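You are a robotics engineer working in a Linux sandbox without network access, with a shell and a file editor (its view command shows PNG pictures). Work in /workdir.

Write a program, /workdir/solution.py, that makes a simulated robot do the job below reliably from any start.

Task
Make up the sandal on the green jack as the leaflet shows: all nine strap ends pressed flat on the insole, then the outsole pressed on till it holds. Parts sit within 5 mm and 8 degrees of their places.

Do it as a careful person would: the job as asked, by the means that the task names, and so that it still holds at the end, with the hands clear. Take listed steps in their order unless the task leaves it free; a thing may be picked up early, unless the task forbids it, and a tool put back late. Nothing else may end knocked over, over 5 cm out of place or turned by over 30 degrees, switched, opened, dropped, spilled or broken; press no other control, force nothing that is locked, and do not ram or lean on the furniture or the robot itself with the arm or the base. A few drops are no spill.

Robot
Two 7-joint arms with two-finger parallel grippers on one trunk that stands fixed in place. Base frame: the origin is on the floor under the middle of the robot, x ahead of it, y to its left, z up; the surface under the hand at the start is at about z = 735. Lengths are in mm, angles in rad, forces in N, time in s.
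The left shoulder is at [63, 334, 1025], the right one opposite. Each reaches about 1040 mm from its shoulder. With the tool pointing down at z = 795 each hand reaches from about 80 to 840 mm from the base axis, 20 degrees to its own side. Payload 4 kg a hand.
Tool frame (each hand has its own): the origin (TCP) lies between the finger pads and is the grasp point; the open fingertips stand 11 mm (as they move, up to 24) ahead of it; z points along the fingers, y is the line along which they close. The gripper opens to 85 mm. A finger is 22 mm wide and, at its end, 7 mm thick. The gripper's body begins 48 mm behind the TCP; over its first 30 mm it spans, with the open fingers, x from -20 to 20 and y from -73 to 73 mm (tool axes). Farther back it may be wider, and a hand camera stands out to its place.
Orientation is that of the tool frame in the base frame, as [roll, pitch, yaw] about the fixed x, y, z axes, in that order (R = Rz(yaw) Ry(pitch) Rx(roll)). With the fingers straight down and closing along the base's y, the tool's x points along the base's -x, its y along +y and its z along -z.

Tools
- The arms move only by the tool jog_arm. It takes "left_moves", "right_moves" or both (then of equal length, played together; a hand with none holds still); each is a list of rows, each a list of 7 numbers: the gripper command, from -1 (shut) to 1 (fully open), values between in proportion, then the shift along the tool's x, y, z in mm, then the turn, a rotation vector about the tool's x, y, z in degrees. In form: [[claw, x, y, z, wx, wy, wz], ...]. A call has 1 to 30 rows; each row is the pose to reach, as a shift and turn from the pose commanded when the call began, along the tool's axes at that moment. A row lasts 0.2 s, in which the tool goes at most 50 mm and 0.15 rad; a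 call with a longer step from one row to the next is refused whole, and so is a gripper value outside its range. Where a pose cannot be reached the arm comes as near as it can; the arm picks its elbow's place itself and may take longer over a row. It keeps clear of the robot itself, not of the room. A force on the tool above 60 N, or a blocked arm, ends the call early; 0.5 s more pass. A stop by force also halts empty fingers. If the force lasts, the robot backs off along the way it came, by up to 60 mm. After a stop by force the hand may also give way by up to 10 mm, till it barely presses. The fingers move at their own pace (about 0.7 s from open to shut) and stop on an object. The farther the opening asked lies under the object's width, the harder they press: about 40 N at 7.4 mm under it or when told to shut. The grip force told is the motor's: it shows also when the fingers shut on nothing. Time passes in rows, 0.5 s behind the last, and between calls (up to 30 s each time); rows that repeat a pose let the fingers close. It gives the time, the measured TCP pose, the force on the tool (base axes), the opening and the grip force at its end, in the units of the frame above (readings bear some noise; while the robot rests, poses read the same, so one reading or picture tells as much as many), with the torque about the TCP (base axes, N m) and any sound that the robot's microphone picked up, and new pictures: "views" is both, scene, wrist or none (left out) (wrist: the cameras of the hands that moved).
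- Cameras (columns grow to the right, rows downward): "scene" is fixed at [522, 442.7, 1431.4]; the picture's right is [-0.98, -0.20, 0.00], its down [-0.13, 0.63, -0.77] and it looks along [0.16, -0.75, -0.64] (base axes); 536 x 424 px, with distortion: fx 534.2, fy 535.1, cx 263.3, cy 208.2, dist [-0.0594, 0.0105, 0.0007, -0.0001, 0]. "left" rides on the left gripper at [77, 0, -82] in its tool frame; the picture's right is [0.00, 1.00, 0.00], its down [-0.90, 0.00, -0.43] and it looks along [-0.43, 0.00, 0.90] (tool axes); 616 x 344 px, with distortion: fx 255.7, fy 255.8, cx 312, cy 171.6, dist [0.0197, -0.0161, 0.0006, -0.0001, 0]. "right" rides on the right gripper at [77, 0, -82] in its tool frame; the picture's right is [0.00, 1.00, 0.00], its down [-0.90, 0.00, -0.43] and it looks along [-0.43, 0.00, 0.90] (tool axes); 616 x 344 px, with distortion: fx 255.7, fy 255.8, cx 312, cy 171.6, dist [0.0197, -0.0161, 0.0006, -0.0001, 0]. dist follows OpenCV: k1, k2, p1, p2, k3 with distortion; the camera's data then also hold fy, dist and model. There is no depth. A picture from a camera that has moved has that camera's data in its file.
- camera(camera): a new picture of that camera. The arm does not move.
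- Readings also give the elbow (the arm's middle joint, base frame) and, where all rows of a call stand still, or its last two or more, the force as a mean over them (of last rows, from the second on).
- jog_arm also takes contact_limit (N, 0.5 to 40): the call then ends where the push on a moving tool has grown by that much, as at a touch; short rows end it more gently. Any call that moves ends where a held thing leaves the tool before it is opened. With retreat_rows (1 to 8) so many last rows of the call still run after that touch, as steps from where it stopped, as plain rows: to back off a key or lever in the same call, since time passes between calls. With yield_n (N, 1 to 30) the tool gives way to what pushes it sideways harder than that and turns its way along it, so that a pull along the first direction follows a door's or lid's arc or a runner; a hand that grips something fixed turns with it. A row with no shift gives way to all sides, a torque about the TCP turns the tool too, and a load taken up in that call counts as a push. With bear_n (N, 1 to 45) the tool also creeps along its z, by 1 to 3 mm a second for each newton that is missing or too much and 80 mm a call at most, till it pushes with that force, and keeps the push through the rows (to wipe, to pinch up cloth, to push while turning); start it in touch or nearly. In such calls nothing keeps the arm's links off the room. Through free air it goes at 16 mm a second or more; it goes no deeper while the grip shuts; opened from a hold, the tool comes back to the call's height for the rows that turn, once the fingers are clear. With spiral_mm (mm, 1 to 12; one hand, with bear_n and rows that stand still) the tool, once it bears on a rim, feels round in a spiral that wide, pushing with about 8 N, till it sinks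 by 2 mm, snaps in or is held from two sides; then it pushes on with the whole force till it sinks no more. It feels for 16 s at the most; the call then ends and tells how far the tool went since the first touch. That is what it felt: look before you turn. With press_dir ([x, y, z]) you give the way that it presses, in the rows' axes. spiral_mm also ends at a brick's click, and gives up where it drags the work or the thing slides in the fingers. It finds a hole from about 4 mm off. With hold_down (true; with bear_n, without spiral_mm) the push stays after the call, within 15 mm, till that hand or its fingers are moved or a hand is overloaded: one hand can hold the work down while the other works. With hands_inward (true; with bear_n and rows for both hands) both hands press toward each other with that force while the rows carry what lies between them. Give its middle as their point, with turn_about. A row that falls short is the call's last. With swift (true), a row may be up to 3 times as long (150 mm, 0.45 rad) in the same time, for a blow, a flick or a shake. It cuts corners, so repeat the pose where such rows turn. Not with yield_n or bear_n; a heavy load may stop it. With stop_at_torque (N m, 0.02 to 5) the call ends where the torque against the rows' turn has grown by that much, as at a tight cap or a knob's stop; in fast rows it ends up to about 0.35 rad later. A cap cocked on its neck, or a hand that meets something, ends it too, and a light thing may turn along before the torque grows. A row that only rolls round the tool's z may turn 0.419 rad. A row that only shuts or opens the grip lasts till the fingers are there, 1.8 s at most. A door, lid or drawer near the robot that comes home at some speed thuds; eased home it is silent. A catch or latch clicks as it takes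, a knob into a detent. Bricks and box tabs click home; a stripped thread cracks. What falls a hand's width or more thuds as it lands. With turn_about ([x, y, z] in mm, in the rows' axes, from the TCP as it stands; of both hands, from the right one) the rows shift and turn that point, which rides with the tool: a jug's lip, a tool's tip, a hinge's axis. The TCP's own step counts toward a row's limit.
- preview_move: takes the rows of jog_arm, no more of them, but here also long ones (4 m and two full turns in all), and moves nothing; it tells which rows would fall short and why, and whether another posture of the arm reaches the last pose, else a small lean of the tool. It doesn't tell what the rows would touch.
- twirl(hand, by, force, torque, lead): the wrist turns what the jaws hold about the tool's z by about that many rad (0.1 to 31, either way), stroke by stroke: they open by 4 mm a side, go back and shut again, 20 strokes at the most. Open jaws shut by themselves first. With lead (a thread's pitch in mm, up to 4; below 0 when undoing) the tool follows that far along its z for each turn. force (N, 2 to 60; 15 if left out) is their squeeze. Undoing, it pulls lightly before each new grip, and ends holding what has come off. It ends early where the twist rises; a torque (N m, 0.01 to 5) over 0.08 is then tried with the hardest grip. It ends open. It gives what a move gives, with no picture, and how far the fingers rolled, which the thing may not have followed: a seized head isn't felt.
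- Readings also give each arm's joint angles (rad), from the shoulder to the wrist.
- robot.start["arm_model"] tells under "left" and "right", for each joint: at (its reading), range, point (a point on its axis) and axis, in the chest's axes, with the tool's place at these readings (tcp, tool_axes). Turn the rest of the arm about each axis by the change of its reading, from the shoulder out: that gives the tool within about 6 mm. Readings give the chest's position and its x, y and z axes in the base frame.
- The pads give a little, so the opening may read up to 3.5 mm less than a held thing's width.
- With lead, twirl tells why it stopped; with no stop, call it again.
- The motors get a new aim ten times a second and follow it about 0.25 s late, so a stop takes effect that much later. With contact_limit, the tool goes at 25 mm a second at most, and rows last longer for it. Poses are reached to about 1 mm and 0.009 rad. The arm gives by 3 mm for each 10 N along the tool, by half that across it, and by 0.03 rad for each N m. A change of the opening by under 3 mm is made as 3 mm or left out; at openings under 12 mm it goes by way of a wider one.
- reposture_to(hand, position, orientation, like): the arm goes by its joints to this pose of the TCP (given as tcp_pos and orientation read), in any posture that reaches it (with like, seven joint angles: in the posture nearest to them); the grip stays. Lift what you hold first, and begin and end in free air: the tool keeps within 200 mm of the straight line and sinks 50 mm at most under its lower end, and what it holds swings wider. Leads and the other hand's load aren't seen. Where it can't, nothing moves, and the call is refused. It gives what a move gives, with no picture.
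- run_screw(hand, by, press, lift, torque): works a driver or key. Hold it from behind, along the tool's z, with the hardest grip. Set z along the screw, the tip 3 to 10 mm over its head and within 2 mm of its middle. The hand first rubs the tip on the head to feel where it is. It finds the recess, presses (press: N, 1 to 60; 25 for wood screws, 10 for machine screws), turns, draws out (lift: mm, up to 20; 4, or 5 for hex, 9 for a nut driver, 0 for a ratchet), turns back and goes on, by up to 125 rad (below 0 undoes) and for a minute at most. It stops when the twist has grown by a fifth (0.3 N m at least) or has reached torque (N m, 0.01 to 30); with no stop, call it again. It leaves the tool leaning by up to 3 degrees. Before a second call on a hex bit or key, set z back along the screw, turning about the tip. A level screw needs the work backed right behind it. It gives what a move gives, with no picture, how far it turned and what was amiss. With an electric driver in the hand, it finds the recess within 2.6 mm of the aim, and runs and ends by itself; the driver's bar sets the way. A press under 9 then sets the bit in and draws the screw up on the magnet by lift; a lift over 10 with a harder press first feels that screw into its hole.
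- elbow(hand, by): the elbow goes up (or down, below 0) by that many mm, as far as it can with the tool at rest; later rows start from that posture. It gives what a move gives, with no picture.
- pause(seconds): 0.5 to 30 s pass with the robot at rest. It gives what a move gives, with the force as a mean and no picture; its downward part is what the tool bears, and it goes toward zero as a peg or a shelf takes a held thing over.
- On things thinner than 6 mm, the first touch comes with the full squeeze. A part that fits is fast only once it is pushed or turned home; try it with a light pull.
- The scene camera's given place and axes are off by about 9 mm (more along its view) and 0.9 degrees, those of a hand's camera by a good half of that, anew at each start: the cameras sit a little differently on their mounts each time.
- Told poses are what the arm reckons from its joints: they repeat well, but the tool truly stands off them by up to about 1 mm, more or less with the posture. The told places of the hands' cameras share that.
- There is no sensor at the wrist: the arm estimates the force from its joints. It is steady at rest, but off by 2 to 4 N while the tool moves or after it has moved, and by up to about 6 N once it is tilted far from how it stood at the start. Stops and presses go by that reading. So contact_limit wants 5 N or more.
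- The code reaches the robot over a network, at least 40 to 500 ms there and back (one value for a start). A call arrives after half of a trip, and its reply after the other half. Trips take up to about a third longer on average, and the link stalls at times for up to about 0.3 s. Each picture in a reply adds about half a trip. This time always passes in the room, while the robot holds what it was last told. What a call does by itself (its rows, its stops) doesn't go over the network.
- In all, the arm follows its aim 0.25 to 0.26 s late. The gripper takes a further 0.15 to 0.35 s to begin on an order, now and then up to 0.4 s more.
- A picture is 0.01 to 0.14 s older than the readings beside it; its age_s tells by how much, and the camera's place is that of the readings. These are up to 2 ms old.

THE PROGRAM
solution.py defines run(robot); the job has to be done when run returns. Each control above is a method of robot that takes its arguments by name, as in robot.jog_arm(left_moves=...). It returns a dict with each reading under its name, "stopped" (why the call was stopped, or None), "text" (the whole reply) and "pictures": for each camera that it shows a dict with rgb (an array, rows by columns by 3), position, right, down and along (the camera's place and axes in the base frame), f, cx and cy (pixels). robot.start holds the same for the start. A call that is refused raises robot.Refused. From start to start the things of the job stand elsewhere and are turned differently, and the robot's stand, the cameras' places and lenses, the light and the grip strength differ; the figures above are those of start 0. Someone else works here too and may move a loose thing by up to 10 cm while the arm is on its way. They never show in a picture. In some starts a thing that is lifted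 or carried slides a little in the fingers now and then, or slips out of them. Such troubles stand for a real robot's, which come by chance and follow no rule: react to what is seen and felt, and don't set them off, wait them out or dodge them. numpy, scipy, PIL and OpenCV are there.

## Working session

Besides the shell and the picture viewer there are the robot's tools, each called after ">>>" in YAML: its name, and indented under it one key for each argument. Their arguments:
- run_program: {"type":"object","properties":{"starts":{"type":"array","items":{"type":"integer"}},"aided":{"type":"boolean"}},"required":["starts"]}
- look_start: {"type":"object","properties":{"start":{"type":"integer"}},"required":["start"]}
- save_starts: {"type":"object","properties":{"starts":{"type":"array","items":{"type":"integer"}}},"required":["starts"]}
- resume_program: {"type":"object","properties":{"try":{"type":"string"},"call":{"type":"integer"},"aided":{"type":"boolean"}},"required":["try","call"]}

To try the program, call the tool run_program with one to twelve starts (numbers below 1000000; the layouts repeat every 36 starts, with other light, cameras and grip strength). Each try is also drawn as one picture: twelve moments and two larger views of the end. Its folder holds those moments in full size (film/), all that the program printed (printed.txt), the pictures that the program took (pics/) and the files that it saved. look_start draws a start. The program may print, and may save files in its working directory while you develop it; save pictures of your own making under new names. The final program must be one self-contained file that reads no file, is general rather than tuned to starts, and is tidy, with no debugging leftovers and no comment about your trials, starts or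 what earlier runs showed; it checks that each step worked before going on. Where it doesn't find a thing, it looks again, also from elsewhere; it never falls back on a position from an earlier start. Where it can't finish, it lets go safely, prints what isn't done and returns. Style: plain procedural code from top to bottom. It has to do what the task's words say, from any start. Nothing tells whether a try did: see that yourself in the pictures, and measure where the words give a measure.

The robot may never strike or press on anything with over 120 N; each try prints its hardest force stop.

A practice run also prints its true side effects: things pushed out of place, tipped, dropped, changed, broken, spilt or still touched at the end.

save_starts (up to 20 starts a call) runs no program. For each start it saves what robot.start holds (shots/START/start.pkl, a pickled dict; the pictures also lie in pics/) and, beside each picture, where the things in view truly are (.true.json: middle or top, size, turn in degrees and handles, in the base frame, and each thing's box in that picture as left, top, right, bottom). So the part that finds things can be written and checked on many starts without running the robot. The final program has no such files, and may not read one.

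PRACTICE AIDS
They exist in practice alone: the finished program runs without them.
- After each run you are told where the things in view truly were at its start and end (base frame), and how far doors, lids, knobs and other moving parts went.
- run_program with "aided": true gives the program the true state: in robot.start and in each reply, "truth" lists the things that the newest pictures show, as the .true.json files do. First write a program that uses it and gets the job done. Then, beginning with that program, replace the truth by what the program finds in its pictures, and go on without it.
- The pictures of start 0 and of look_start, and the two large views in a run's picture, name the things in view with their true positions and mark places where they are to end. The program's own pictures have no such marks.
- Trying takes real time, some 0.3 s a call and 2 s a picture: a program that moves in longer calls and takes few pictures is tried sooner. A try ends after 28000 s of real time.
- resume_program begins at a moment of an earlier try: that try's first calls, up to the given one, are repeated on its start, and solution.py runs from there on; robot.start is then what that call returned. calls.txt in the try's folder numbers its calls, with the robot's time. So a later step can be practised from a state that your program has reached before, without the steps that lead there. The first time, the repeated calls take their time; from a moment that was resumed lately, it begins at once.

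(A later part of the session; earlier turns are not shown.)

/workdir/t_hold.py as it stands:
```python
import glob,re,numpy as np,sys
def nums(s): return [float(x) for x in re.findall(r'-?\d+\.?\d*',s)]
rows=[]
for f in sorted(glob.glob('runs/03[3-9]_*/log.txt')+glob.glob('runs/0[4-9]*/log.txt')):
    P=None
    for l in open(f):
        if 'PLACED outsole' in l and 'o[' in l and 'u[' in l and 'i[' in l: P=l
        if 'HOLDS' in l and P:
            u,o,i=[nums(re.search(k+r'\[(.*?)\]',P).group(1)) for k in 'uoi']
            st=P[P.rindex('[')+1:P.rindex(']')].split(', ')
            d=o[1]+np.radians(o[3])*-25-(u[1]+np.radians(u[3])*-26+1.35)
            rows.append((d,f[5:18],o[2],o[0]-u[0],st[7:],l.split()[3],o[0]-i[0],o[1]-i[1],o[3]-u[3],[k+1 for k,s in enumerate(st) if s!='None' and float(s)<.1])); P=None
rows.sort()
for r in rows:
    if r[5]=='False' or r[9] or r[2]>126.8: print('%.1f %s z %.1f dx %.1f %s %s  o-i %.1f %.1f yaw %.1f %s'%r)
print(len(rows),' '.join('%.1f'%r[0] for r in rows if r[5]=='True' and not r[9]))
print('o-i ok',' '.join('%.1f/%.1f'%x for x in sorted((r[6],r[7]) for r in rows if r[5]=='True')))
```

>>> run_program:
  starts: [5004,5005,5006,5007,5008,5009,5010,5011,5012,5013,5014,5015]

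```text
start 5004: the program ran to its end; ended at 561 s after 316 calls; force stops 0; side effects: none; picture: runs/055_start5004/film.png
truly, at the start (base frame, mm): moulded upper middle [567.0, -36.0, 769.0], turned -157.0 degrees; drilled last middle [536.0, -341.0, 786.0], turned -38.0 degrees; cemented insole middle [759.0, -328.0, 749.0], turned -123.0 degrees; filled outsole middle [824.0, -131.0, 742.0], turned 102.0 degrees; fifth strap end middle [503.0, -45.0, 810.0], turned to 125.0 degrees (shut 0.0, open 125.0); sixth strap end middle [517.0, -24.0, 810.0], turned to 125.0 degrees (shut 0.0, open 125.0); fourth strap end middle [500.0, -75.0, 810.0], turned to 125.0 degrees (shut 0.0, open 125.0); seventh strap end middle [538.0, -10.0, 810.0], turned to 125.0 degrees (shut 0.0, open 125.0); third strap end middle [527.0, -90.0, 810.0], turned to 125.0 degrees (shut 0.0, open 125.0); eighth strap end middle [580.0, 2.0, 811.0], turned to 125.0 degrees (shut 0.0, open 125.0); second strap end middle [551.0, -84.0, 810.0], turned to 125.0 degrees (shut 0.0, open 125.0); first strap end middle [573.0, -75.0, 810.0], turned to 125.0 degrees (shut 0.0, open 125.0); ninth strap end middle [604.0, -57.0, 811.0], turned to 125.0 degrees (shut 0.0, open 125.0); peg block middle [517.0, -327.0, 753.0], turned -38.0 degrees; left footbed middle [593.0, -507.0, 750.0], turned -6.0 degrees; rib rest middle [593.0, -507.0, 741.0], turned -6.0 degrees
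truly, at the end (base frame, mm): moulded upper middle [661.0, -214.0, 820.0], turned -5.0 degrees; drilled last middle [660.0, -212.0, 816.0], turned -5.0 degrees; cemented insole middle [660.0, -214.0, 850.0], turned -3.0 degrees; filled outsole middle [660.0, -214.0, 860.0], turned -6.0 degrees; peg block middle [517.0, -327.0, 753.0], turned -38.0 degrees; left footbed middle [593.0, -507.0, 750.0], turned -6.0 degrees; left tread sole middle [583.0, -607.0, 742.0], turned -6.0 degrees
truly, parts that move: fifth strap end turns from 0 (shut) to 125 (open) degrees: 125 at the start, -0.6 to 125 on the way, 0.2 at the end; sixth strap end turns from 0 (shut) to 125 (open) degrees: 125 at the start, -0.5 to 125 on the way, 0.2 at the end; fourth strap end turns from 0 (shut) to 125 (open) degrees: 125 at the start, -0.4 to 125 on the way, 0.2 at the end; seventh strap end turns from 0 (shut) to 125 (open) degrees: 125 at the start, -0.5 to 125 on the way, 0.2 at the end; third strap end turns from 0 (shut) to 125 (open) degrees: 125 at the start, -0.3 to 125 on the way, 0.2 at the end; eighth strap end turns from 0 (shut) to 125 (open) degrees: 125 at the start, -0.7 to 125 on the way, 0.2 at the end; second strap end turns from 0 (shut) to 125 (open) degrees: 125 at the start, -0.2 to 125 on the way, 0.2 at the end; first strap end turns from 0 (shut) to 125 (open) degrees: 125 at the start, -0.9 to 125 on the way, 0.2 at the end
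The sandal is made up.

start 5005: the program ran to its end; ended at 617 s after 316 calls; force stops 0; side effects: none; picture: runs/055_start5005/film.png
truly, at the start (base frame, mm): moulded upper middle [734.0, -162.0, 771.0], turned -117.0 degrees; drilled last middle [507.0, -213.0, 786.0], turned 27.0 degrees; cemented insole middle [793.0, -228.0, 749.0], turned -89.0 degrees; filled outsole middle [782.0, -6.0, 742.0], turned -88.0 degrees; left footbed middle [604.0, -424.0, 750.0], turned 2.0 degrees; rib rest middle [604.0, -424.0, 741.0], turned 2.0 degrees; peg block middle [487.0, -224.0, 753.0], turned 27.0 degrees; toe rest middle [603.0, 27.0, 753.0], turned 2.0 degrees; polishing cloth middle [564.0, 314.0, 755.0], its own corners [[537.0, 432.0, 738.0], [561.0, 332.0, 736.0], [659.0, 211.0, 736.0], [516.0, 352.0, 748.0]], 20% lying open; left tread sole middle [608.0, -524.0, 742.0], turned 2.0 degrees; sixth strap end middle [696.0, -211.0, 793.0], turned to 125.0 degrees (shut 0.0, open 125.0); seventh strap end middle [702.0, -191.0, 807.0], turned to 125.0 degrees (shut 0.0, open 125.0); fifth strap end middle [701.0, -230.0, 778.0], turned to 125.0 degrees (shut 0.0, open 125.0); left toe strap middle [733.0, -413.0, 759.0], turned 2.0 degrees; fourth strap end middle [719.0, -248.0, 762.0], turned to 125.0 degrees (shut 0.0, open 125.0); eighth strap end middle [723.0, -159.0, 828.0], turned to 125.0 degrees (shut 0.0, open 125.0)
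truly, at the end (base frame, mm): moulded upper middle [628.0, -125.0, 819.0], turned 3.0 degrees; drilled last middle [626.0, -122.0, 816.0], turned 3.0 degrees; cemented insole middle [627.0, -123.0, 850.0], turned 4.0 degrees; filled outsole middle [627.0, -123.0, 860.0], turned 3.0 degrees; left tread sole middle [608.0, -524.0, 742.0], turned 2.0 degrees; left footbed middle [604.0, -424.0, 750.0], turned 2.0 degrees; rib rest middle [604.0, -424.0, 741.0], turned 2.0 degrees; polishing cloth middle [564.0, 314.0, 755.0], its own corners [[537.0, 432.0, 738.0], [561.0, 332.0, 736.0], [659.0, 211.0, 736.0], [516.0, 352.0, 748.0]], 20% lying open; peg block middle [486.0, -224.0, 753.0], turned 27.0 degrees; medium punch middle [453.0, 841.0, 765.0], turned -88.0 degrees; wax stick middle [690.0, 521.0, 764.0], turned -88.0 degrees
truly, parts that move: sixth strap end turns from 0 (shut) to 125 (open) degrees: 125 at the start, -0.5 to 125 on the way, 0.2 at the end; seventh strap end turns from 0 (shut) to 125 (open) degrees: 125 at the start, -0.6 to 125 on the way, 0.2 at the end; fifth strap end turns from 0 (shut) to 125 (open) degrees: 125 at the start, -0.6 to 125 on the way, 0.2 at the end; fourth strap end turns from 0 (shut) to 125 (open) degrees: 125 at the start, -0.6 to 125 on the way, 0.2 at the end; eighth strap end turns from 0 (shut) to 125 (open) degrees: 125 at the start, -0.5 to 125 on the way, 0.2 at the end; third strap end turns from 0 (shut) to 125 (open) degrees: 124.2 at the start, -0.5 to 124.3 on the way, 0.2 at the end; second strap end turns from 0 (shut) to 125 (open) degrees: 125 at the start, -0.5 to 125 on the way, 0.2 at the end; first strap end turns from 0 (shut) to 125 (open) degrees: 125 at the start, -0.7 to 125 on the way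, 0.2 at the end
The sandal is made up.

start 5006: the program ran to its end; ended at 619 s after 308 calls; force stops 0; side effects: none; picture: runs/055_start5006/film.png
truly, at the start (base frame, mm): moulded upper middle [534.0, 167.0, 769.0], turned -92.0 degrees; drilled last middle [574.0, -201.0, 786.0], turned -15.0 degrees; cemented insole middle [775.0, -104.0, 749.0], turned -98.0 degrees; filled outsole middle [708.0, 145.0, 742.0], turned -101.0 degrees; seventh strap end middle [499.0, 151.0, 810.0], turned to 125.0 degrees (shut 0.0, open 125.0); sixth strap end middle [503.0, 126.0, 810.0], turned to 125.0 degrees (shut 0.0, open 125.0); eighth strap end middle [504.0, 194.0, 811.0], turned to 125.0 degrees (shut 0.0, open 125.0); fifth strap end middle [516.0, 104.0, 810.0], turned to 125.0 degrees (shut 0.0, open 125.0); fourth strap end middle [542.0, 89.0, 810.0], turned to 125.0 degrees (shut 0.0, open 125.0); first strap end middle [572.0, 155.0, 810.0], turned to 125.0 degrees (shut 0.0, open 125.0); second strap end middle [572.0, 132.0, 810.0], turned to 125.0 degrees (shut 0.0, open 125.0); ninth strap end middle [569.0, 192.0, 811.0], turned to 125.0 degrees (shut 0.0, open 125.0); third strap end middle [567.0, 108.0, 810.0], turned to 125.0 degrees (shut 0.0, open 125.0); toe rest middle [553.0, 103.0, 753.0], turned 25.0 degrees; peg block middle [551.0, -196.0, 753.0], turned -15.0 degrees; polishing cloth middle [486.0, 398.0, 755.0], its own corners [[438.0, 508.0, 738.0], [480.0, 414.0, 736.0], [598.0, 314.0, 736.0], [432.0, 426.0, 748.0]], 20% lying open
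truly, at the end (base frame, mm): moulded upper middle [629.0, -22.0, 819.0], turned 14.0 degrees; drilled last middle [627.0, -20.0, 816.0], turned 13.0 degrees; cemented insole middle [626.0, -22.0, 850.0], turned 14.0 degrees; filled outsole middle [626.0, -22.0, 860.0], turned 14.0 degrees; polishing cloth middle [486.0, 398.0, 755.0], its own corners [[438.0, 508.0, 738.0], [480.0, 414.0, 736.0], [598.0, 314.0, 736.0], [432.0, 426.0, 748.0]], 20% lying open; wax stick middle [572.0, 624.0, 764.0], turned -77.0 degrees; cream jar middle [557.0, 692.0, 755.0], turned 103.0 degrees; shoe brush middle [534.0, 789.0, 752.0], turned -77.0 degrees
truly, parts that move: seventh strap end turns from 0 (shut) to 125 (open) degrees: 125 at the start, -0.4 to 125 on the way, 0.2 at the end; sixth strap end turns from 0 (shut) to 125 (open) degrees: 125 at the start, -0.6 to 125 on the way, 0.2 at the end; eighth strap end turns from 0 (shut) to 125 (open) degrees: 125 at the start, -0.3 to 125 on the way, 0.2 at the end; fifth strap end turns from 0 (shut) to 125 (open) degrees: 125 at the start, -0.6 to 125 on the way, 0.2 at the end; fourth strap end turns from 0 (shut) to 125 (open) degrees: 125 at the start, -0.6 to 125 on the way, 0.2 at the end; first strap end turns from 0 (shut) to 125 (open) degrees: 125 at the start, -0.7 to 125 on the way, 0.2 at the end; second strap end turns from 0 (shut) to 125 (open) degrees: 125 at the start, -0.4 to 125 on the way, 0.2 at the end; ninth strap end turns from 0 (shut) to 125 (open) degrees: 125 at the start, -0.5 to 125 on the way, 0.2 at the end
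The sandal is made up.

start 5007: the program ran to its end; ended at 575 s after 344 calls; force stops 0; side effects: none; picture: runs/055_start5007/film.png
truly, at the start (base frame, mm): moulded upper middle [444.0, -80.0, 769.0], turned -15.0 degrees; drilled last middle [531.0, -241.0, 786.0], turned 23.0 degrees; cemented insole middle [741.0, -267.0, 749.0], turned -51.0 degrees; filled outsole middle [785.0, -11.0, 742.0], turned 94.0 degrees; ninth strap end middle [428.0, -41.0, 811.0], turned to 125.0 degrees (shut 0.0, open 125.0); first strap end middle [464.0, -46.0, 810.0], turned to 125.0 degrees (shut 0.0, open 125.0); second strap end middle [486.0, -52.0, 810.0], turned to 125.0 degrees (shut 0.0, open 125.0); third strap end middle [509.0, -63.0, 810.0], turned to 125.0 degrees (shut 0.0, open 125.0); fourth strap end middle [521.0, -91.0, 810.0], turned to 125.0 degrees (shut 0.0, open 125.0); eighth strap end middle [411.0, -103.0, 811.0], turned to 125.0 degrees (shut 0.0, open 125.0); seventh strap end middle [451.0, -119.0, 810.0], turned to 125.0 degrees (shut 0.0, open 125.0); sixth strap end middle [476.0, -121.0, 810.0], turned to 125.0 degrees (shut 0.0, open 125.0); fifth strap end middle [500.0, -113.0, 810.0], turned to 125.0 degrees (shut 0.0, open 125.0); peg block middle [510.0, -251.0, 753.0], turned 23.0 degrees; toe rest middle [507.0, -5.0, 753.0], turned 18.0 degrees; left footbed middle [616.0, -412.0, 750.0], turned 6.0 degrees
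truly, at the end (base frame, mm): moulded upper middle [624.0, -111.0, 819.0], turned 6.0 degrees; drilled last middle [622.0, -109.0, 816.0], turned 7.0 degrees; cemented insole middle [623.0, -109.0, 850.0], turned 7.0 degrees; filled outsole middle [623.0, -109.0, 860.0], turned 7.0 degrees; polishing cloth middle [534.0, 323.0, 755.0], its own corners [[501.0, 438.0, 738.0], [531.0, 340.0, 736.0], [635.0, 225.0, 736.0], [484.0, 358.0, 748.0]], 20% lying open; wax stick middle [648.0, 536.0, 764.0], turned -84.0 degrees; left tread sole middle [626.0, -511.0, 742.0], turned 6.0 degrees; left footbed middle [616.0, -412.0, 750.0], turned 6.0 degrees; small punch middle [306.0, 834.0, 765.0], turned -84.0 degrees; rib rest middle [616.0, -412.0, 741.0], turned 6.0 degrees; small punch middle [349.0, 838.0, 765.0], turned -84.0 degrees; cream jar middle [642.0, 606.0, 755.0], turned 96.0 degrees; peg block middle [510.0, -251.0, 753.0], turned 23.0 degrees; medium punch middle [393.0, 842.0, 765.0], turned -84.0 degrees; punch rack middle [326.0, 856.0, 746.0], turned -84.0 degrees; shoe brush middle [632.0, 705.0, 752.0], turned -84.0 degrees
truly, parts that move: ninth strap end turns from 0 (shut) to 125 (open) degrees: 125 at the start, -0.3 to 125 on the way, 0.2 at the end; first strap end turns from 0 (shut) to 125 (open) degrees: 125 at the start, -0.7 to 125 on the way, 0.2 at the end; second strap end turns from 0 (shut) to 125 (open) degrees: 125 at the start, -0.5 to 125 on the way, 0.2 at the end; third strap end turns from 0 (shut) to 125 (open) degrees: 125 at the start, -0.3 to 125 on the way, 0.2 at the end; fourth strap end turns from 0 (shut) to 125 (open) degrees: 125 at the start, -0.4 to 125 on the way, 0.2 at the end; eighth strap end turns from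 0 (shut) to 125 (open) degrees: 125 at the start, -0.4 to 125 on the way, 0.2 at the end; seventh strap end turns from 0 (shut) to 125 (open) degrees: 125 at the start, -0.1 to 125 on the way, 0.2 at the end; sixth strap end turns from 0 (shut) to 125 (open) degrees: 125 at the start, -0.4 to 125 on the way, 0.2 at the end
The sandal is made up.

start 5008: the program ran to its end; ended at 654 s after 355 calls; force stops 0; side effects: none; picture: runs/055_start5008/film.png
truly, at the start (base frame, mm): moulded upper middle [540.0, -59.0, 770.0], turned 27.0 degrees; drilled last middle [577.0, -268.0, 786.0], turned 33.0 degrees; cemented insole middle [753.0, -289.0, 749.0], turned -68.0 degrees; filled outsole middle [821.0, -36.0, 742.0], turned 105.0 degrees; ninth strap end middle [534.0, -45.0, 827.0], turned to 125.0 degrees (shut 0.0, open 125.0); first strap end middle [560.0, -26.0, 811.0], turned to 125.0 degrees (shut 0.0, open 125.0); second strap end middle [579.0, -17.0, 800.0], turned to 125.0 degrees (shut 0.0, open 125.0); eighth strap end middle [551.0, -103.0, 806.0], turned to 125.0 degrees (shut 0.0, open 125.0); third strap end middle [599.0, -10.0, 787.0], turned to 125.0 degrees (shut 0.0, open 125.0); peg block middle [558.0, -281.0, 753.0], turned 33.0 degrees; toe rest middle [560.0, 3.0, 753.0], turned 0.0 degrees; seventh strap end middle [586.0, -89.0, 783.0], turned to 124.7 degrees (shut 0.0, open 125.0); fourth strap end middle [621.0, -25.0, 770.0], turned to 125.0 degrees (shut 0.0, open 125.0); sixth strap end middle [604.0, -75.0, 773.0], turned to 125.0 degrees (shut 0.0, open 125.0); fifth strap end middle [617.0, -54.0, 768.0], turned to 125.0 degrees (shut 0.0, open 125.0); left footbed middle [642.0, -423.0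, 750.0], turned 1.0 degrees
truly, at the end (base frame, mm): moulded upper middle [671.0, -125.0, 819.0], turned 2.0 degrees; drilled last middle [669.0, -122.0, 816.0], turned 2.0 degrees; cemented insole middle [670.0, -122.0, 850.0], turned 3.0 degrees; filled outsole middle [670.0, -122.0, 860.0], turned 3.0 degrees; left tread sole middle [644.0, -523.0, 742.0], turned 1.0 degrees; peg block middle [558.0, -281.0, 753.0], turned 33.0 degrees; left footbed middle [642.0, -423.0, 750.0], turned 1.0 degrees; rib rest middle [641.0, -423.0, 741.0], turned 1.0 degrees; polishing cloth middle [615.0, 316.0, 755.0], its own corners [[590.0, 433.0, 738.0], [613.0, 333.0, 736.0], [708.0, 211.0, 736.0], [567.0, 354.0, 748.0]], 20% lying open
truly, parts that move: ninth strap end turns from 0 (shut) to 125 (open) degrees: 125 at the start, 0 to 125.1 on the way, 0.2 at the end; first strap end turns from 0 (shut) to 125 (open) degrees: 125 at the start, -0.4 to 125 on the way, 0.2 at the end; second strap end turns from 0 (shut) to 125 (open) degrees: 125 at the start, -0.4 to 125 on the way, 0.2 at the end; eighth strap end turns from 0 (shut) to 125 (open) degrees: 125 at the start, -0.1 to 125 on the way, 0.2 at the end; third strap end turns from 0 (shut) to 125 (open) degrees: 125 at the start, -0.5 to 125 on the way, 0.2 at the end; seventh strap end turns from 0 (shut) to 125 (open) degrees: 124.7 at the start, 0 to 124.7 on the way, 0.2 at the end; fourth strap end turns from 0 (shut) to 125 (open) degrees: 125 at the start, -0.4 to 125 on the way, 0.2 at the end; sixth strap end turns from 0 (shut) to 125 (open) degrees: 125 at the start, -0.6 to 125 on the way, 0.2 at the end
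The sandal is made up.

start 5009: the program ran to its end; ended at 707 s after 324 calls; force stops 0; side effects: none; picture: runs/055_start5009/film.png
truly, at the start (base frame, mm): moulded upper middle [533.0, 36.0, 765.0], turned 11.0 degrees; drilled last middle [526.0, -292.0, 786.0], turned 1.0 degrees; cemented insole middle [681.0, -358.0, 749.0], turned -67.0 degrees; filled outsole middle [770.0, -103.0, 742.0], turned -86.0 degrees; eighth strap end middle [504.0, 58.0, 810.0], turned to 125.0 degrees (shut 0.0, open 125.0); seventh strap end middle [547.0, 64.0, 812.0], turned to 125.0 degrees (shut 0.0, open 125.0); sixth strap end middle [571.0, 70.0, 806.0], turned to 125.0 degrees (shut 0.0, open 125.0); fifth strap end middle [590.0, 79.0, 792.0], turned to 125.0 degrees (shut 0.0, open 125.0); ninth strap end middle [497.0, 80.0, 750.0], turned to 125.0 degrees (shut 0.0, open 125.0); peg block middle [503.0, -293.0, 753.0], turned 1.0 degrees; fourth strap end middle [601.0, 91.0, 767.0], turned to 125.0 degrees (shut 0.0, open 125.0); first strap end middle [532.0, 88.0, 744.0], turned to 123.2 degrees (shut 0.0, open 125.0); second strap end middle [554.0, 93.0, 743.0], turned to 125.0 degrees (shut 0.0, open 125.0); third strap end middle [579.0, 96.0, 745.0], turned to 125.0 degrees (shut 0.0, open 125.0); toe rest middle [539.0, -44.0, 753.0], turned 24.0 degrees; left footbed middle [561.0, -503.0, 750.0], turned -3.0 degrees
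truly, at the end (base frame, mm): moulded upper middle [614.0, -208.0, 819.0], turned -3.0 degrees; filled outsole middle [612.0, -205.0, 860.0], turned -2.0 degrees; left footbed middle [561.0, -503.0, 750.0], turned -3.0 degrees; rib rest middle [560.0, -503.0, 741.0], turned -3.0 degrees; left tread sole middle [555.0, -603.0, 742.0], turned -3.0 degrees; peg block middle [503.0, -293.0, 753.0], turned 1.0 degrees; left toe strap middle [690.0, -505.0, 759.0], turned -3.0 degrees; ninth strap end middle [589.0, -187.0, 854.0], turned to 0.2 degrees (shut 0.0, open 125.0)
truly, parts that move: eighth strap end turns from 0 (shut) to 125 (open) degrees: 125 at the start, -0.5 to 125 on the way, 0.2 at the end; seventh strap end turns from 0 (shut) to 125 (open) degrees: 125 at the start, -0.6 to 125 on the way, 0.2 at the end; sixth strap end turns from 0 (shut) to 125 (open) degrees: 125 at the start, -0.6 to 125 on the way, 0.2 at the end; fifth strap end turns from 0 (shut) to 125 (open) degrees: 125 at the start, -0.4 to 125 on the way, 0.2 at the end; ninth strap end turns from 0 (shut) to 125 (open) degrees: 125 at the start, -0.5 to 125 on the way, 0.2 at the end; fourth strap end turns from 0 (shut) to 125 (open) degrees: 125 at the start, -0.8 to 125 on the way, 0.2 at the end; first strap end turns from 0 (shut) to 125 (open) degrees: 123.2 at the start, -0.6 to 123.3 on the way, 0.2 at the end; second strap end turns from 0 (shut) to 125 (open) degrees: 125 at the start, -0.6 to 125 on the way, 0.2 at the end
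The sandal is made up.

start 5010: the program ran to its end; ended at 644 s after 325 calls; force stops 0; side effects: none; picture: runs/055_start5010/film.png
truly, at the start (base frame, mm): moulded upper middle [530.0, -85.0, 781.0], turned 62.0 degrees; drilled last middle [535.0, -360.0, 786.0], turned 14.0 degrees; cemented insole middle [768.0, -361.0, 749.0], turned -99.0 degrees; filled outsole middle [795.0, -67.0, 742.0], turned -107.0 degrees; second strap end middle [512.0, -37.0, 822.0], turned to 125.0 degrees (shut 0.0, open 125.0); first strap end middle [501.0, -58.0, 822.0], turned to 125.0 degrees (shut 0.0, open 125.0); third strap end middle [528.0, -18.0, 822.0], turned to 125.0 degrees (shut 0.0, open 125.0); ninth strap end middle [488.0, -92.0, 823.0], turned to 125.0 degrees (shut 0.0, open 125.0); fourth strap end middle [558.0, -12.0, 822.0], turned to 125.0 degrees (shut 0.0, open 125.0); fifth strap end middle [575.0, -38.0, 822.0], turned to 125.0 degrees (shut 0.0, open 125.0); sixth strap end middle [577.0, -63.0, 822.0], turned to 125.0 degrees (shut 0.0, open 125.0); seventh strap end middle [569.0, -86.0, 822.0], turned to 125.0 degrees (shut 0.0, open 125.0); eighth strap end middle [545.0, -123.0, 823.0], turned to 125.0 degrees (shut 0.0, open 125.0); peg block middle [513.0, -366.0, 753.0], turned 14.0 degrees; left footbed middle [569.0, -499.0, 750.0], turned -5.0 degrees; rib rest middle [568.0, -498.0, 741.0], turned -5.0 degrees
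truly, at the end (base frame, mm): moulded upper middle [630.0, -205.0, 819.0], turned -5.0 degrees; drilled last middle [629.0, -202.0, 816.0], turned -5.0 degrees; cemented insole middle [630.0, -203.0, 850.0], turned -5.0 degrees; filled outsole middle [630.0, -203.0, 860.0], turned -5.0 degrees; peg block middle [513.0, -367.0, 753.0], turned 14.0 degrees; left footbed middle [569.0, -499.0, 750.0], turned -5.0 degrees; rib rest middle [568.0, -498.0, 741.0], turned -5.0 degrees; left tread sole middle [560.0, -598.0, 742.0], turned -5.0 degrees
truly, parts that move: second strap end turns from 0 (shut) to 125 (open) degrees: 125 at the start, -0.5 to 125 on the way, 0.2 at the end; first strap end turns from 0 (shut) to 125 (open) degrees: 125 at the start, -0.9 to 125 on the way, 0.2 at the end; third strap end turns from 0 (shut) to 125 (open) degrees: 125 at the start, -0.5 to 125 on the way, 0.2 at the end; ninth strap end turns from 0 (shut) to 125 (open) degrees: 125 at the start, -0 to 125 on the way, 0.2 at the end; fourth strap end turns from 0 (shut) to 125 (open) degrees: 125 at the start, -0.4 to 125 on the way, 0.2 at the end; fifth strap end turns from 0 (shut) to 125 (open) degrees: 125 at the start, -0.6 to 125 on the way, 0.2 at the end; sixth strap end turns from 0 (shut) to 125 (open) degrees: 125 at the start, -0.7 to 125 on the way, 0.2 at the end; seventh strap end turns from 0 (shut) to 125 (open) degrees: 125 at the start, -0.8 to 125 on the way, 0.2 at the end
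The sandal is made up.

start 5011: the program ran to its end; ended at 1232 s after 715 calls; force stops 0; side effects: none; picture: runs/055_start5011/film.png
truly, at the start (base frame, mm): moulded upper middle [586.0, 19.0, 769.0], turned -18.0 degrees; drilled last middle [590.0, -352.0, 786.0], turned -24.0 degrees; cemented insole middle [745.0, -393.0, 749.0], turned -98.0 degrees; filled outsole middle [753.0, -89.0, 742.0], turned -81.0 degrees; ninth strap end middle [572.0, 59.0, 811.0], turned to 125.0 degrees (shut 0.0, open 125.0); eighth strap end middle [552.0, -2.0, 811.0], turned to 125.0 degrees (shut 0.0, open 125.0); left footbed middle [554.0, -502.0, 750.0], turned -4.0 degrees; peg block middle [568.0, -343.0, 753.0], turned -24.0 degrees; rib rest middle [554.0, -501.0, 741.0], turned -4.0 degrees; first strap end middle [608.0, 52.0, 810.0], turned to 125.0 degrees (shut 0.0, open 125.0); seventh strap end middle [592.0, -19.0, 810.0], turned to 125.0 degrees (shut 0.0, open 125.0); second strap end middle [630.0, 45.0, 810.0], turned to 125.0 degrees (shut 0.0, open 125.0); sixth strap end middle [617.0, -23.0, 810.0], turned to 125.0 degrees (shut 0.0, open 125.0); third strap end middle [652.0, 33.0, 810.0], turned to 125.0 degrees (shut 0.0, open 125.0); fifth strap end middle [641.0, -16.0, 810.0], turned to 125.0 degrees (shut 0.0, open 125.0); fourth strap end middle [663.0, 4.0, 810.0], turned to 125.0 degrees (shut 0.0, open 125.0)
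truly, at the end (base frame, mm): moulded upper middle [613.0, -206.0, 819.0], turned -4.0 degrees; drilled last middle [612.0, -203.0, 816.0], turned -4.0 degrees; cemented insole middle [613.0, -205.0, 850.0], turned -4.0 degrees; filled outsole middle [613.0, -205.0, 860.0], turned -5.0 degrees; left footbed middle [554.0, -502.0, 750.0], turned -4.0 degrees; rib rest middle [554.0, -501.0, 741.0], turned -4.0 degrees; left tread sole middle [547.0, -601.0, 742.0], turned -4.0 degrees; peg block middle [568.0, -343.0, 753.0], turned -24.0 degrees; left toe strap middle [684.0, -506.0, 759.0], turned -4.0 degrees
truly, parts that move: ninth strap end turns from 0 (shut) to 125 (open) degrees: 125 at the start, -2 to 125 on the way, 0.2 at the end; eighth strap end turns from 0 (shut) to 125 (open) degrees: 125 at the start, -0.7 to 125 on the way, 0.2 at the end; first strap end turns from 0 (shut) to 125 (open) degrees: 125 at the start, -0.7 to 125 on the way, 0.2 at the end; seventh strap end turns from 0 (shut) to 125 (open) degrees: 125 at the start, -0.5 to 125 on the way, 0.2 at the end; second strap end turns from 0 (shut) to 125 (open) degrees: 125 at the start, -0.6 to 125 on the way, 0.2 at the end; sixth strap end turns from 0 (shut) to 125 (open) degrees: 125 at the start, -0.7 to 125 on the way, 0.2 at the end; third strap end turns from 0 (shut) to 125 (open) degrees: 125 at the start, -0.1 to 125 on the way, 0.2 at the end; fifth strap end turns from 0 (shut) to 125 (open) degrees: 125 at the start, -0.5 to 125 on the way, 0.2 at the end
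The sandal is made up.

start 5012: the program ran to its end; ended at 658 s after 308 calls; force stops 0; side effects: none; picture: runs/055_start5012/film.png
truly, at the start (base frame, mm): moulded upper middle [484.0, -31.0, 781.0], turned 150.0 degrees; drilled last middle [669.0, -271.0, 786.0], turned -29.0 degrees; cemented insole middle [786.0, -222.0, 749.0], turned -83.0 degrees; filled outsole middle [679.0, 42.0, 742.0], turned -81.0 degrees; fifth strap end middle [438.0, 15.0, 822.0], turned to 125.0 degrees (shut 0.0, open 125.0); sixth strap end middle [463.0, 16.0, 822.0], turned to 125.0 degrees (shut 0.0, open 125.0); seventh strap end middle [486.0, 8.0, 822.0], turned to 125.0 degrees (shut 0.0, open 125.0); fourth strap end middle [412.0, -1.0, 822.0], turned to 125.0 degrees (shut 0.0, open 125.0); third strap end middle [416.0, -31.0, 822.0], turned to 125.0 degrees (shut 0.0, open 125.0); eighth strap end middle [522.0, -17.0, 823.0], turned to 125.0 degrees (shut 0.0, open 125.0); second strap end middle [436.0, -47.0, 822.0], turned to 125.0 degrees (shut 0.0, open 125.0); first strap end middle [456.0, -59.0, 822.0], turned to 125.0 degrees (shut 0.0, open 125.0); ninth strap end middle [489.0, -73.0, 823.0], turned to 125.0 degrees (shut 0.0, open 125.0); toe rest middle [516.0, 1.0, 753.0], turned 28.0 degrees; polishing cloth middle [522.0, 316.0, 755.0], its own corners [[487.0, 430.0, 738.0], [518.0, 333.0, 736.0], [625.0, 220.0, 736.0], [471.0, 350.0, 748.0]], 20% lying open
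truly, at the end (base frame, mm): moulded upper middle [618.0, -117.0, 819.0], turned 7.0 degrees; drilled last middle [617.0, -115.0, 816.0], turned 7.0 degrees; cemented insole middle [618.0, -115.0, 850.0], turned 6.0 degrees; filled outsole middle [618.0, -116.0, 860.0], turned 6.0 degrees; polishing cloth middle [522.0, 316.0, 755.0], its own corners [[487.0, 430.0, 738.0], [518.0, 333.0, 736.0], [625.0, 220.0, 736.0], [471.0, 350.0, 748.0]], 20% lying open; small punch middle [284.0, 823.0, 765.0], turned -83.0 degrees; small punch middle [328.0, 828.0, 765.0], turned -83.0 degrees; left footbed middle [617.0, -417.0, 750.0], turned 7.0 degrees; rib rest middle [617.0, -417.0, 741.0], turned 7.0 degrees; left tread sole middle [629.0, -517.0, 742.0], turned 7.0 degrees; medium punch middle [372.0, 833.0, 765.0], turned -83.0 degrees; punch rack middle [304.0, 845.0, 746.0], turned -83.0 degrees
truly, parts that move: fifth strap end turns from 0 (shut) to 125 (open) degrees: 125 at the start, -0.5 to 125 on the way, 0.2 at the end; sixth strap end turns from 0 (shut) to 125 (open) degrees: 125 at the start, -0.7 to 125 on the way, 0.2 at the end; seventh strap end turns from 0 (shut) to 125 (open) degrees: 125 at the start, -0.5 to 125 on the way, 0.2 at the end; fourth strap end turns from 0 (shut) to 125 (open) degrees: 125 at the start, -0.7 to 125 on the way, 0.2 at the end; third strap end turns from 0 (shut) to 125 (open) degrees: 125 at the start, -0.4 to 125 on the way, 0.2 at the end; eighth strap end turns from 0 (shut) to 125 (open) degrees: 125 at the start, -0.5 to 125 on the way, 0.2 at the end; second strap end turns from 0 (shut) to 125 (open) degrees: 125 at the start, -0.4 to 125 on the way, 0.2 at the end; first strap end turns from 0 (shut) to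 125 (open) degrees: 125 at the start, -0.6 to 125 on the way, 0.2 at the end
The sandal is made up.

start 5013: the program ran to its end; ended at 1132 s after 564 calls; force stops 0; side effects: none; picture: runs/055_start5013/film.png
truly, at the start (base frame, mm): moulded upper middle [516.0, -135.0, 766.0], turned -122.0 degrees; drilled last middle [534.0, -333.0, 786.0], turned -25.0 degrees; cemented insole middle [782.0, -316.0, 749.0], turned -89.0 degrees; filled outsole middle [745.0, -133.0, 742.0], turned -73.0 degrees; peg block middle [513.0, -324.0, 753.0], turned -25.0 degrees; third strap end middle [467.0, -190.0, 794.0], turned to 125.0 degrees (shut 0.0, open 125.0); second strap end middle [480.0, -172.0, 806.0], turned to 125.0 degrees (shut 0.0, open 125.0); first strap end middle [492.0, -153.0, 814.0], turned to 125.0 degrees (shut 0.0, open 125.0); fourth strap end middle [449.0, -191.0, 769.0], turned to 125.0 degrees (shut 0.0, open 125.0); ninth strap end middle [507.0, -121.0, 823.0], turned to 125.0 degrees (shut 0.0, open 125.0); fifth strap end middle [447.0, -166.0, 753.0], turned to 125.0 degrees (shut 0.0, open 125.0); left footbed middle [643.0, -515.0, 750.0], turned 10.0 degrees; eighth strap end middle [485.0, -87.0, 774.0], turned to 125.0 degrees (shut 0.0, open 125.0); rib rest middle [642.0, -515.0, 741.0], turned 10.0 degrees; sixth strap end middle [453.0, -142.0, 750.0], turned to 125.0 degrees (shut 0.0, open 125.0); seventh strap end middle [463.0, -120.0, 755.0], turned to 125.0 degrees (shut 0.0, open 125.0)
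truly, at the end (base frame, mm): moulded upper middle [625.0, -215.0, 819.0], turned 11.0 degrees; drilled last middle [623.0, -213.0, 816.0], turned 10.0 degrees; cemented insole middle [622.0, -213.0, 850.0], turned 12.0 degrees; filled outsole middle [622.0, -213.0, 860.0], turned 11.0 degrees; small punch middle [271.0, 708.0, 765.0], turned -80.0 degrees; medium punch middle [314.0, 716.0, 765.0], turned -80.0 degrees; small punch middle [227.0, 700.0, 765.0], turned -80.0 degrees; cream jar middle [581.0, 501.0, 755.0], turned 100.0 degrees; shoe brush middle [563.0, 599.0, 752.0], turned -80.0 degrees; punch rack middle [245.0, 724.0, 746.0], turned -80.0 degrees; wax stick middle [594.0, 432.0, 764.0], turned -80.0 degrees; peg block middle [513.0, -324.0, 753.0], turned -25.0 degrees; left footbed middle [643.0, -515.0, 750.0], turned 10.0 degrees; rib rest middle [642.0, -515.0, 741.0], turned 10.0 degrees; polishing cloth middle [498.0, 210.0, 755.0], its own corners [[456.0, 322.0, 738.0], [494.0, 227.0, 736.0], [608.0, 121.0, 736.0], [446.0, 241.0, 748.0]], 20% lying open; left tread sole middle [661.0, -613.0, 742.0], turned 10.0 degrees
truly, parts that move: third strap end turns from 0 (shut) to 125 (open) degrees: 125 at the start, -0.2 to 125 on the way, 0.2 at the end; second strap end turns from 0 (shut) to 125 (open) degrees: 125 at the start, -0.2 to 125 on the way, 0.2 at the end; first strap end turns from 0 (shut) to 125 (open) degrees: 125 at the start, -0.5 to 125 on the way, 0.2 at the end; fourth strap end turns from 0 (shut) to 125 (open) degrees: 125 at the start, -0.7 to 125 on the way, 0.2 at the end; ninth strap end turns from 0 (shut) to 125 (open) degrees: 125 at the start, -2 to 125 on the way, 0.2 at the end; fifth strap end turns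 from 0 (shut) to 125 (open) degrees: 125 at the start, -0.4 to 125 on the way, 0.2 at the end; eighth strap end turns from 0 (shut) to 125 (open) degrees: 125 at the start, -0.3 to 125 on the way, 0.2 at the end; sixth strap end turns from 0 (shut) to 125 (open) degrees: 125 at the start, -0.6 to 125 on the way, 0.2 at the end
The sandal is made up.

start 5014: the program ran to its end; ended at 603 s after 344 calls; force stops 0; side effects: none; picture: runs/055_start5014/film.png
truly, at the start (base frame, mm): moulded upper middle [437.0, -59.0, 769.0], turned -136.0 degrees; drilled last middle [599.0, -289.0, 786.0], turned 29.0 degrees; cemented insole middle [790.0, -203.0, 749.0], turned -94.0 degrees; filled outsole middle [696.0, -8.0, 742.0], turned 101.0 degrees; ninth strap end middle [443.0, -70.0, 827.0], turned to 125.0 degrees (shut 0.0, open 125.0); first strap end middle [423.0, -96.0, 809.0], turned to 125.0 degrees (shut 0.0, open 125.0); second strap end middle [409.0, -110.0, 797.0], turned to 125.0 degrees (shut 0.0, open 125.0); third strap end middle [392.0, -121.0, 782.0], turned to 125.0 degrees (shut 0.0, open 125.0); eighth strap end middle [412.0, -19.0, 803.0], turned to 125.0 degrees (shut 0.0, open 125.0); peg block middle [580.0, -300.0, 753.0], turned 29.0 degrees; fourth strap end middle [369.0, -113.0, 764.0], turned to 125.0 degrees (shut 0.0, open 125.0); seventh strap end middle [385.0, -42.0, 778.0], turned to 125.0 degrees (shut 0.0, open 125.0); fifth strap end middle [365.0, -83.0, 761.0], turned to 125.0 degrees (shut 0.0, open 125.0); toe rest middle [550.0, -37.0, 753.0], turned 4.0 degrees; sixth strap end middle [372.0, -60.0, 767.0], turned to 125.0 degrees (shut 0.0, open 125.0); left footbed middle [614.0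, -459.0, 750.0], turned 4.0 degrees
truly, at the end (base frame, mm): moulded upper middle [630.0, -159.0, 819.0], turned 3.0 degrees; drilled last middle [628.0, -157.0, 816.0], turned 4.0 degrees; cemented insole middle [628.0, -157.0, 850.0], turned 5.0 degrees; filled outsole middle [628.0, -158.0, 860.0], turned 3.0 degrees; small punch middle [384.0, 798.0, 765.0], turned -86.0 degrees; medium punch middle [428.0, 801.0, 765.0], turned -86.0 degrees; left footbed middle [614.0, -459.0, 750.0], turned 4.0 degrees; rib rest middle [613.0, -459.0, 741.0], turned 4.0 degrees; left tread sole middle [621.0, -559.0, 742.0], turned 4.0 degrees; punch rack middle [361.0, 817.0, 746.0], turned -86.0 degrees; polishing cloth middle [554.0, 278.0, 755.0], its own corners [[524.0, 394.0, 738.0], [551.0, 295.0, 736.0], [652.0, 177.0, 736.0], [505.0, 314.0, 748.0]], 20% lying open; peg block middle [580.0, -301.0, 753.0], turned 29.0 degrees; wax stick middle [674.0, 487.0, 764.0], turned -86.0 degrees; cream jar middle [669.0, 557.0, 755.0], turned 94.0 degrees; shoe brush middle [663.0, 657.0, 752.0], turned -86.0 degrees
truly, parts that move: ninth strap end turns from 0 (shut) to 125 (open) degrees: 125 at the start, -0.6 to 125.1 on the way, 0.2 at the end; first strap end turns from 0 (shut) to 125 (open) degrees: 125 at the start, -0.5 to 125 on the way, 0.2 at the end; second strap end turns from 0 (shut) to 125 (open) degrees: 125 at the start, -0.5 to 125 on the way, 0.2 at the end; third strap end turns from 0 (shut) to 125 (open) degrees: 125 at the start, -0.4 to 125 on the way, 0.2 at the end; eighth strap end turns from 0 (shut) to 125 (open) degrees: 125 at the start, -0.3 to 125 on the way, 0.2 at the end; fourth strap end turns from 0 (shut) to 125 (open)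 degrees: 125 at the start, -0.4 to 125 on the way, 0.2 at the end; seventh strap end turns from 0 (shut) to 125 (open) degrees: 125 at the start, -0.1 to 125 on the way, 0.2 at the end; fifth strap end turns from 0 (shut) to 125 (open) degrees: 125 at the start, -0.4 to 125 on the way, 0.2 at the end
The sandal is made up.

start 5015: the program ran to its end; ended at 1062 s after 512 calls; force stops 0; side effects: none; picture: runs/055_start5015/film.png
truly, at the start (base frame, mm): moulded upper middle [496.0, -87.0, 769.0], turned -87.0 degrees; drilled last middle [682.0, -300.0, 786.0], turned 24.0 degrees; cemented insole middle [775.0, -127.0, 749.0], turned -72.0 degrees; filled outsole middle [725.0, 39.0, 742.0], turned -72.0 degrees; eighth strap end middle [464.0, -62.0, 811.0], turned to 125.0 degrees (shut 0.0, open 125.0); ninth strap end middle [528.0, -59.0, 811.0], turned to 125.0 degrees (shut 0.0, open 125.0); fourth strap end middle [509.0, -163.0, 810.0], turned to 125.0 degrees (shut 0.0, open 125.0); fifth strap end middle [482.0, -150.0, 810.0], turned to 125.0 degrees (shut 0.0, open 125.0); sixth strap end middle [468.0, -130.0, 810.0], turned to 125.0 degrees (shut 0.0, open 125.0); seventh strap end middle [462.0, -106.0, 810.0], turned to 125.0 degrees (shut 0.0, open 125.0); third strap end middle [533.0, -143.0, 810.0], turned to 125.0 degrees (shut 0.0, open 125.0); first strap end middle [535.0, -95.0, 810.0], turned to 125.0 degrees (shut 0.0, open 125.0); second strap end middle [536.0, -118.0, 810.0], turned to 125.0 degrees (shut 0.0, open 125.0); toe rest middle [574.0, 20.0, 753.0], turned 11.0 degrees; polishing cloth middle [490.0, 298.0, 755.0], its own corners [[446.0, 410.0, 738.0], [485.0, 315.0, 736.0],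 [601.0, 211.0, 736.0], [437.0, 328.0, 748.0]], 20% lying open; peg block middle [661.0, -310.0, 753.0], turned 24.0 degrees
truly, at the end (base frame, mm): moulded upper middle [624.0, -124.0, 819.0], turned 11.0 degrees; drilled last middle [622.0, -122.0, 816.0], turned 11.0 degrees; cemented insole middle [622.0, -123.0, 850.0], turned 11.0 degrees; filled outsole middle [622.0, -123.0, 860.0], turned 10.0 degrees; polishing cloth middle [490.0, 298.0, 755.0], its own corners [[446.0, 410.0, 738.0], [485.0, 315.0, 736.0], [601.0, 211.0, 736.0], [437.0, 328.0, 748.0]], 20% lying open; left footbed middle [646.0, -424.0, 750.0], turned 11.0 degrees; rib rest middle [646.0, -424.0, 741.0], turned 11.0 degrees; left tread sole middle [666.0, -522.0, 742.0], turned 11.0 degrees
truly, parts that move: eighth strap end turns from 0 (shut) to 125 (open) degrees: 125 at the start, -0.4 to 125 on the way, 0.2 at the end; ninth strap end turns from 0 (shut) to 125 (open) degrees: 125 at the start, -2 to 125 on the way, 0.2 at the end; fourth strap end turns from 0 (shut) to 125 (open) degrees: 125 at the start, -0.4 to 125 on the way, 0.2 at the end; fifth strap end turns from 0 (shut) to 125 (open) degrees: 125 at the start, -0.7 to 125 on the way, 0.2 at the end; sixth strap end turns from 0 (shut) to 125 (open) degrees: 125 at the start, -0.6 to 125 on the way, 0.2 at the end; seventh strap end turns from 0 (shut) to 125 (open) degrees: 125 at the start, -0.5 to 125 on the way, 0.2 at the end; third strap end turns from 0 (shut) to 125 (open) degrees: 125 at the start, -0.5 to 125 on the way, 0.2 at the end; first strap end turns from 0 (shut) to 125 (open) degrees: 125 at the start, -0.7 to 125 on the way, 0.2 at the end
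The sandal is made up.
```

```bash
cd /workdir && cmp solution.py final_055.py && echo same; ls runs/055_start5011; sed -n 280,290p runs/055_start5011/calls.txt | cut -c1-220; for d in runs/055_start*; do echo "$d presses: $(grep -c 'bear_n.\{1,4\}45' $d/calls.txt)"; done; python t_hold.py | cut -c1-900
```

```text
same
calls.txt
film
film.png
pics
printed.txt
solution.py
280 509.0 s jog_arm
281 509.1 s camera
282 515.0 s jog_arm
283 518.6 s jog_arm
284 519.7 s jog_arm
285 520.8 s jog_arm
286 521.9 s jog_arm
287 524.1 s jog_arm
288 530.8 s jog_arm
289 532.6 s jog_arm
290 536.3 s jog_arm
runs/055_start5004 presses: 0
runs/055_start5005 presses: 0
runs/055_start5006 presses: 0
runs/055_start5007 presses: 0
runs/055_start5008 presses: 0
runs/055_start5009 presses: 0
runs/055_start5010 presses: 0
runs/055_start5011 presses: 0
runs/055_start5012 presses: 0
runs/055_start5013 presses: 0
runs/055_start5014 presses: 0
runs/055_start5015 presses: 0
-1.2 034_start26/l z 127.7 dx -2.2 ['-0.1', '0.2'] False  o-i 0.2 1.0 yaw 0.9 [8]
-1.1 053_start3055 z 127.0 dx -0.8 ['-0.1', '0.2'] False  o-i 0.0 0.0 yaw -0.5 [8]
-1.0 053_start3055 z 127.0 dx -1.2 ['-0.1', '0.2'] False  o-i 1.0 0.0 yaw -0.9 [8]
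-0.8 033_start24/l z 127.7 dx -3.4 ['-0.0', '0.2'] False  o-i 1.0 0.0 yaw -1.5 [8]
-0.7 053_start3055 z 127.0 dx -1.2 ['-0.1', '0.2'] False  o-i 0.0 0.0 yaw -1.0 [8]
-0.7 053_start3054 z 125.0 dx 1.2 ['0.2', '0.2'] False  o-i 4.4 1.0 yaw 1.4 []
-0.6 051_start3046 z 125.7 dx -3.7 ['0.2', '0.2'] False  o-i -3.0 0.0 yaw 1.5 []
-0.4 053_start3051 z 127.0 dx -2.5 ['None', '0.2'] True  o-i 0.0 0.0 yaw 0.2 []
0.0 034_start29/l z 126.7 dx -2.2 ['0.2', '0.2'] False  o-i 2.1 0.8 yaw 0.3 []
0.2 054_start3061 z 125.7 dx -1.5 ['0.2', '0.2'] False  o-i 1.9 -2.1 yaw -0.8 []
1.0 053_start3055 z 125.0 dx -2.1 ['0.2', '0.2'] False  o-i 2.9 1.2 yaw -1.0 []
2.0 034_start24/l z 127.7 dx -0.8 ['0.2', '-0.1'] False  o-i -1.0 0.0 yaw -1.4 [9]
72 -1.4 -1.2 -1.2 -1.1 -1.1 -1.0 -1.0 -0.9 -0.9 -0.8 -0.7 -0.6 -0.6 -0.6 -0.5 -0.5 -0.5 -0.5 -0.4 -0.4 -0.4 -0.4 -0.4 -0.4 -0.3 -0.3 -0.3 -0.3 -0.2 -0.2 -0.1 -0.1 -0.1 -0.1 0.0 0.0 0.1 0.1 0.2 0.3 0.3 0.4 0.4 0.5 0.5 0.6 0.6 0.6 0.7 0.8 0.8 0.8 0.8 0.8 0.8 0.8 0.9 1.1 1.3 1.5 1.9
o-i ok -2.0/-1.1 -2.0/1.0 -1.2/-2.9 -1.2/-0.8 -1.1/-0.9 -1.0/0.2 -1.0/-1.0 -1.0/0.0 -1.0/0.1 -1.0/0.1 -1.0/-0.9 -0.6/-0.8 -0.3/-1.0 -0.2/-1.0 -0.2/-1.0 -0.2/1.0 -0.1/-1.0 -0.1/-1.0 -0.1/-1.0 -0.1/-1.0 -0.1/-1.0 0.0/-1.0 0.0/-1.0 0.0/-1.0 0.0/0.0 0.0/0.0 0.0/0.0 0.0/0.0 0.0/0.0 0.0/0.0 0.0/0.0 0.0/0.0 0.0/0.0 0.0/0.0 0.0/0.0 0.0/0.0 0.0/0.0 0.0/0.0 0.0/0.0 0.0/0.0 0.0/0.0 0.0/0.0 0.0/0.0 0.0/0.0 0.0/0.0 0.0/0.0 0.0/0.0 0.0/0.0 0.0/0.0 0.0/0.0 0.0/0.0 0.0/0.0 0.0/0.0 0.0/0.0 0.0/0.0 0.1/-1.0 0.2/2.0 0.9/-1.1 0.9/1.0 1.0/-0.3 1.0/-0.2
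```

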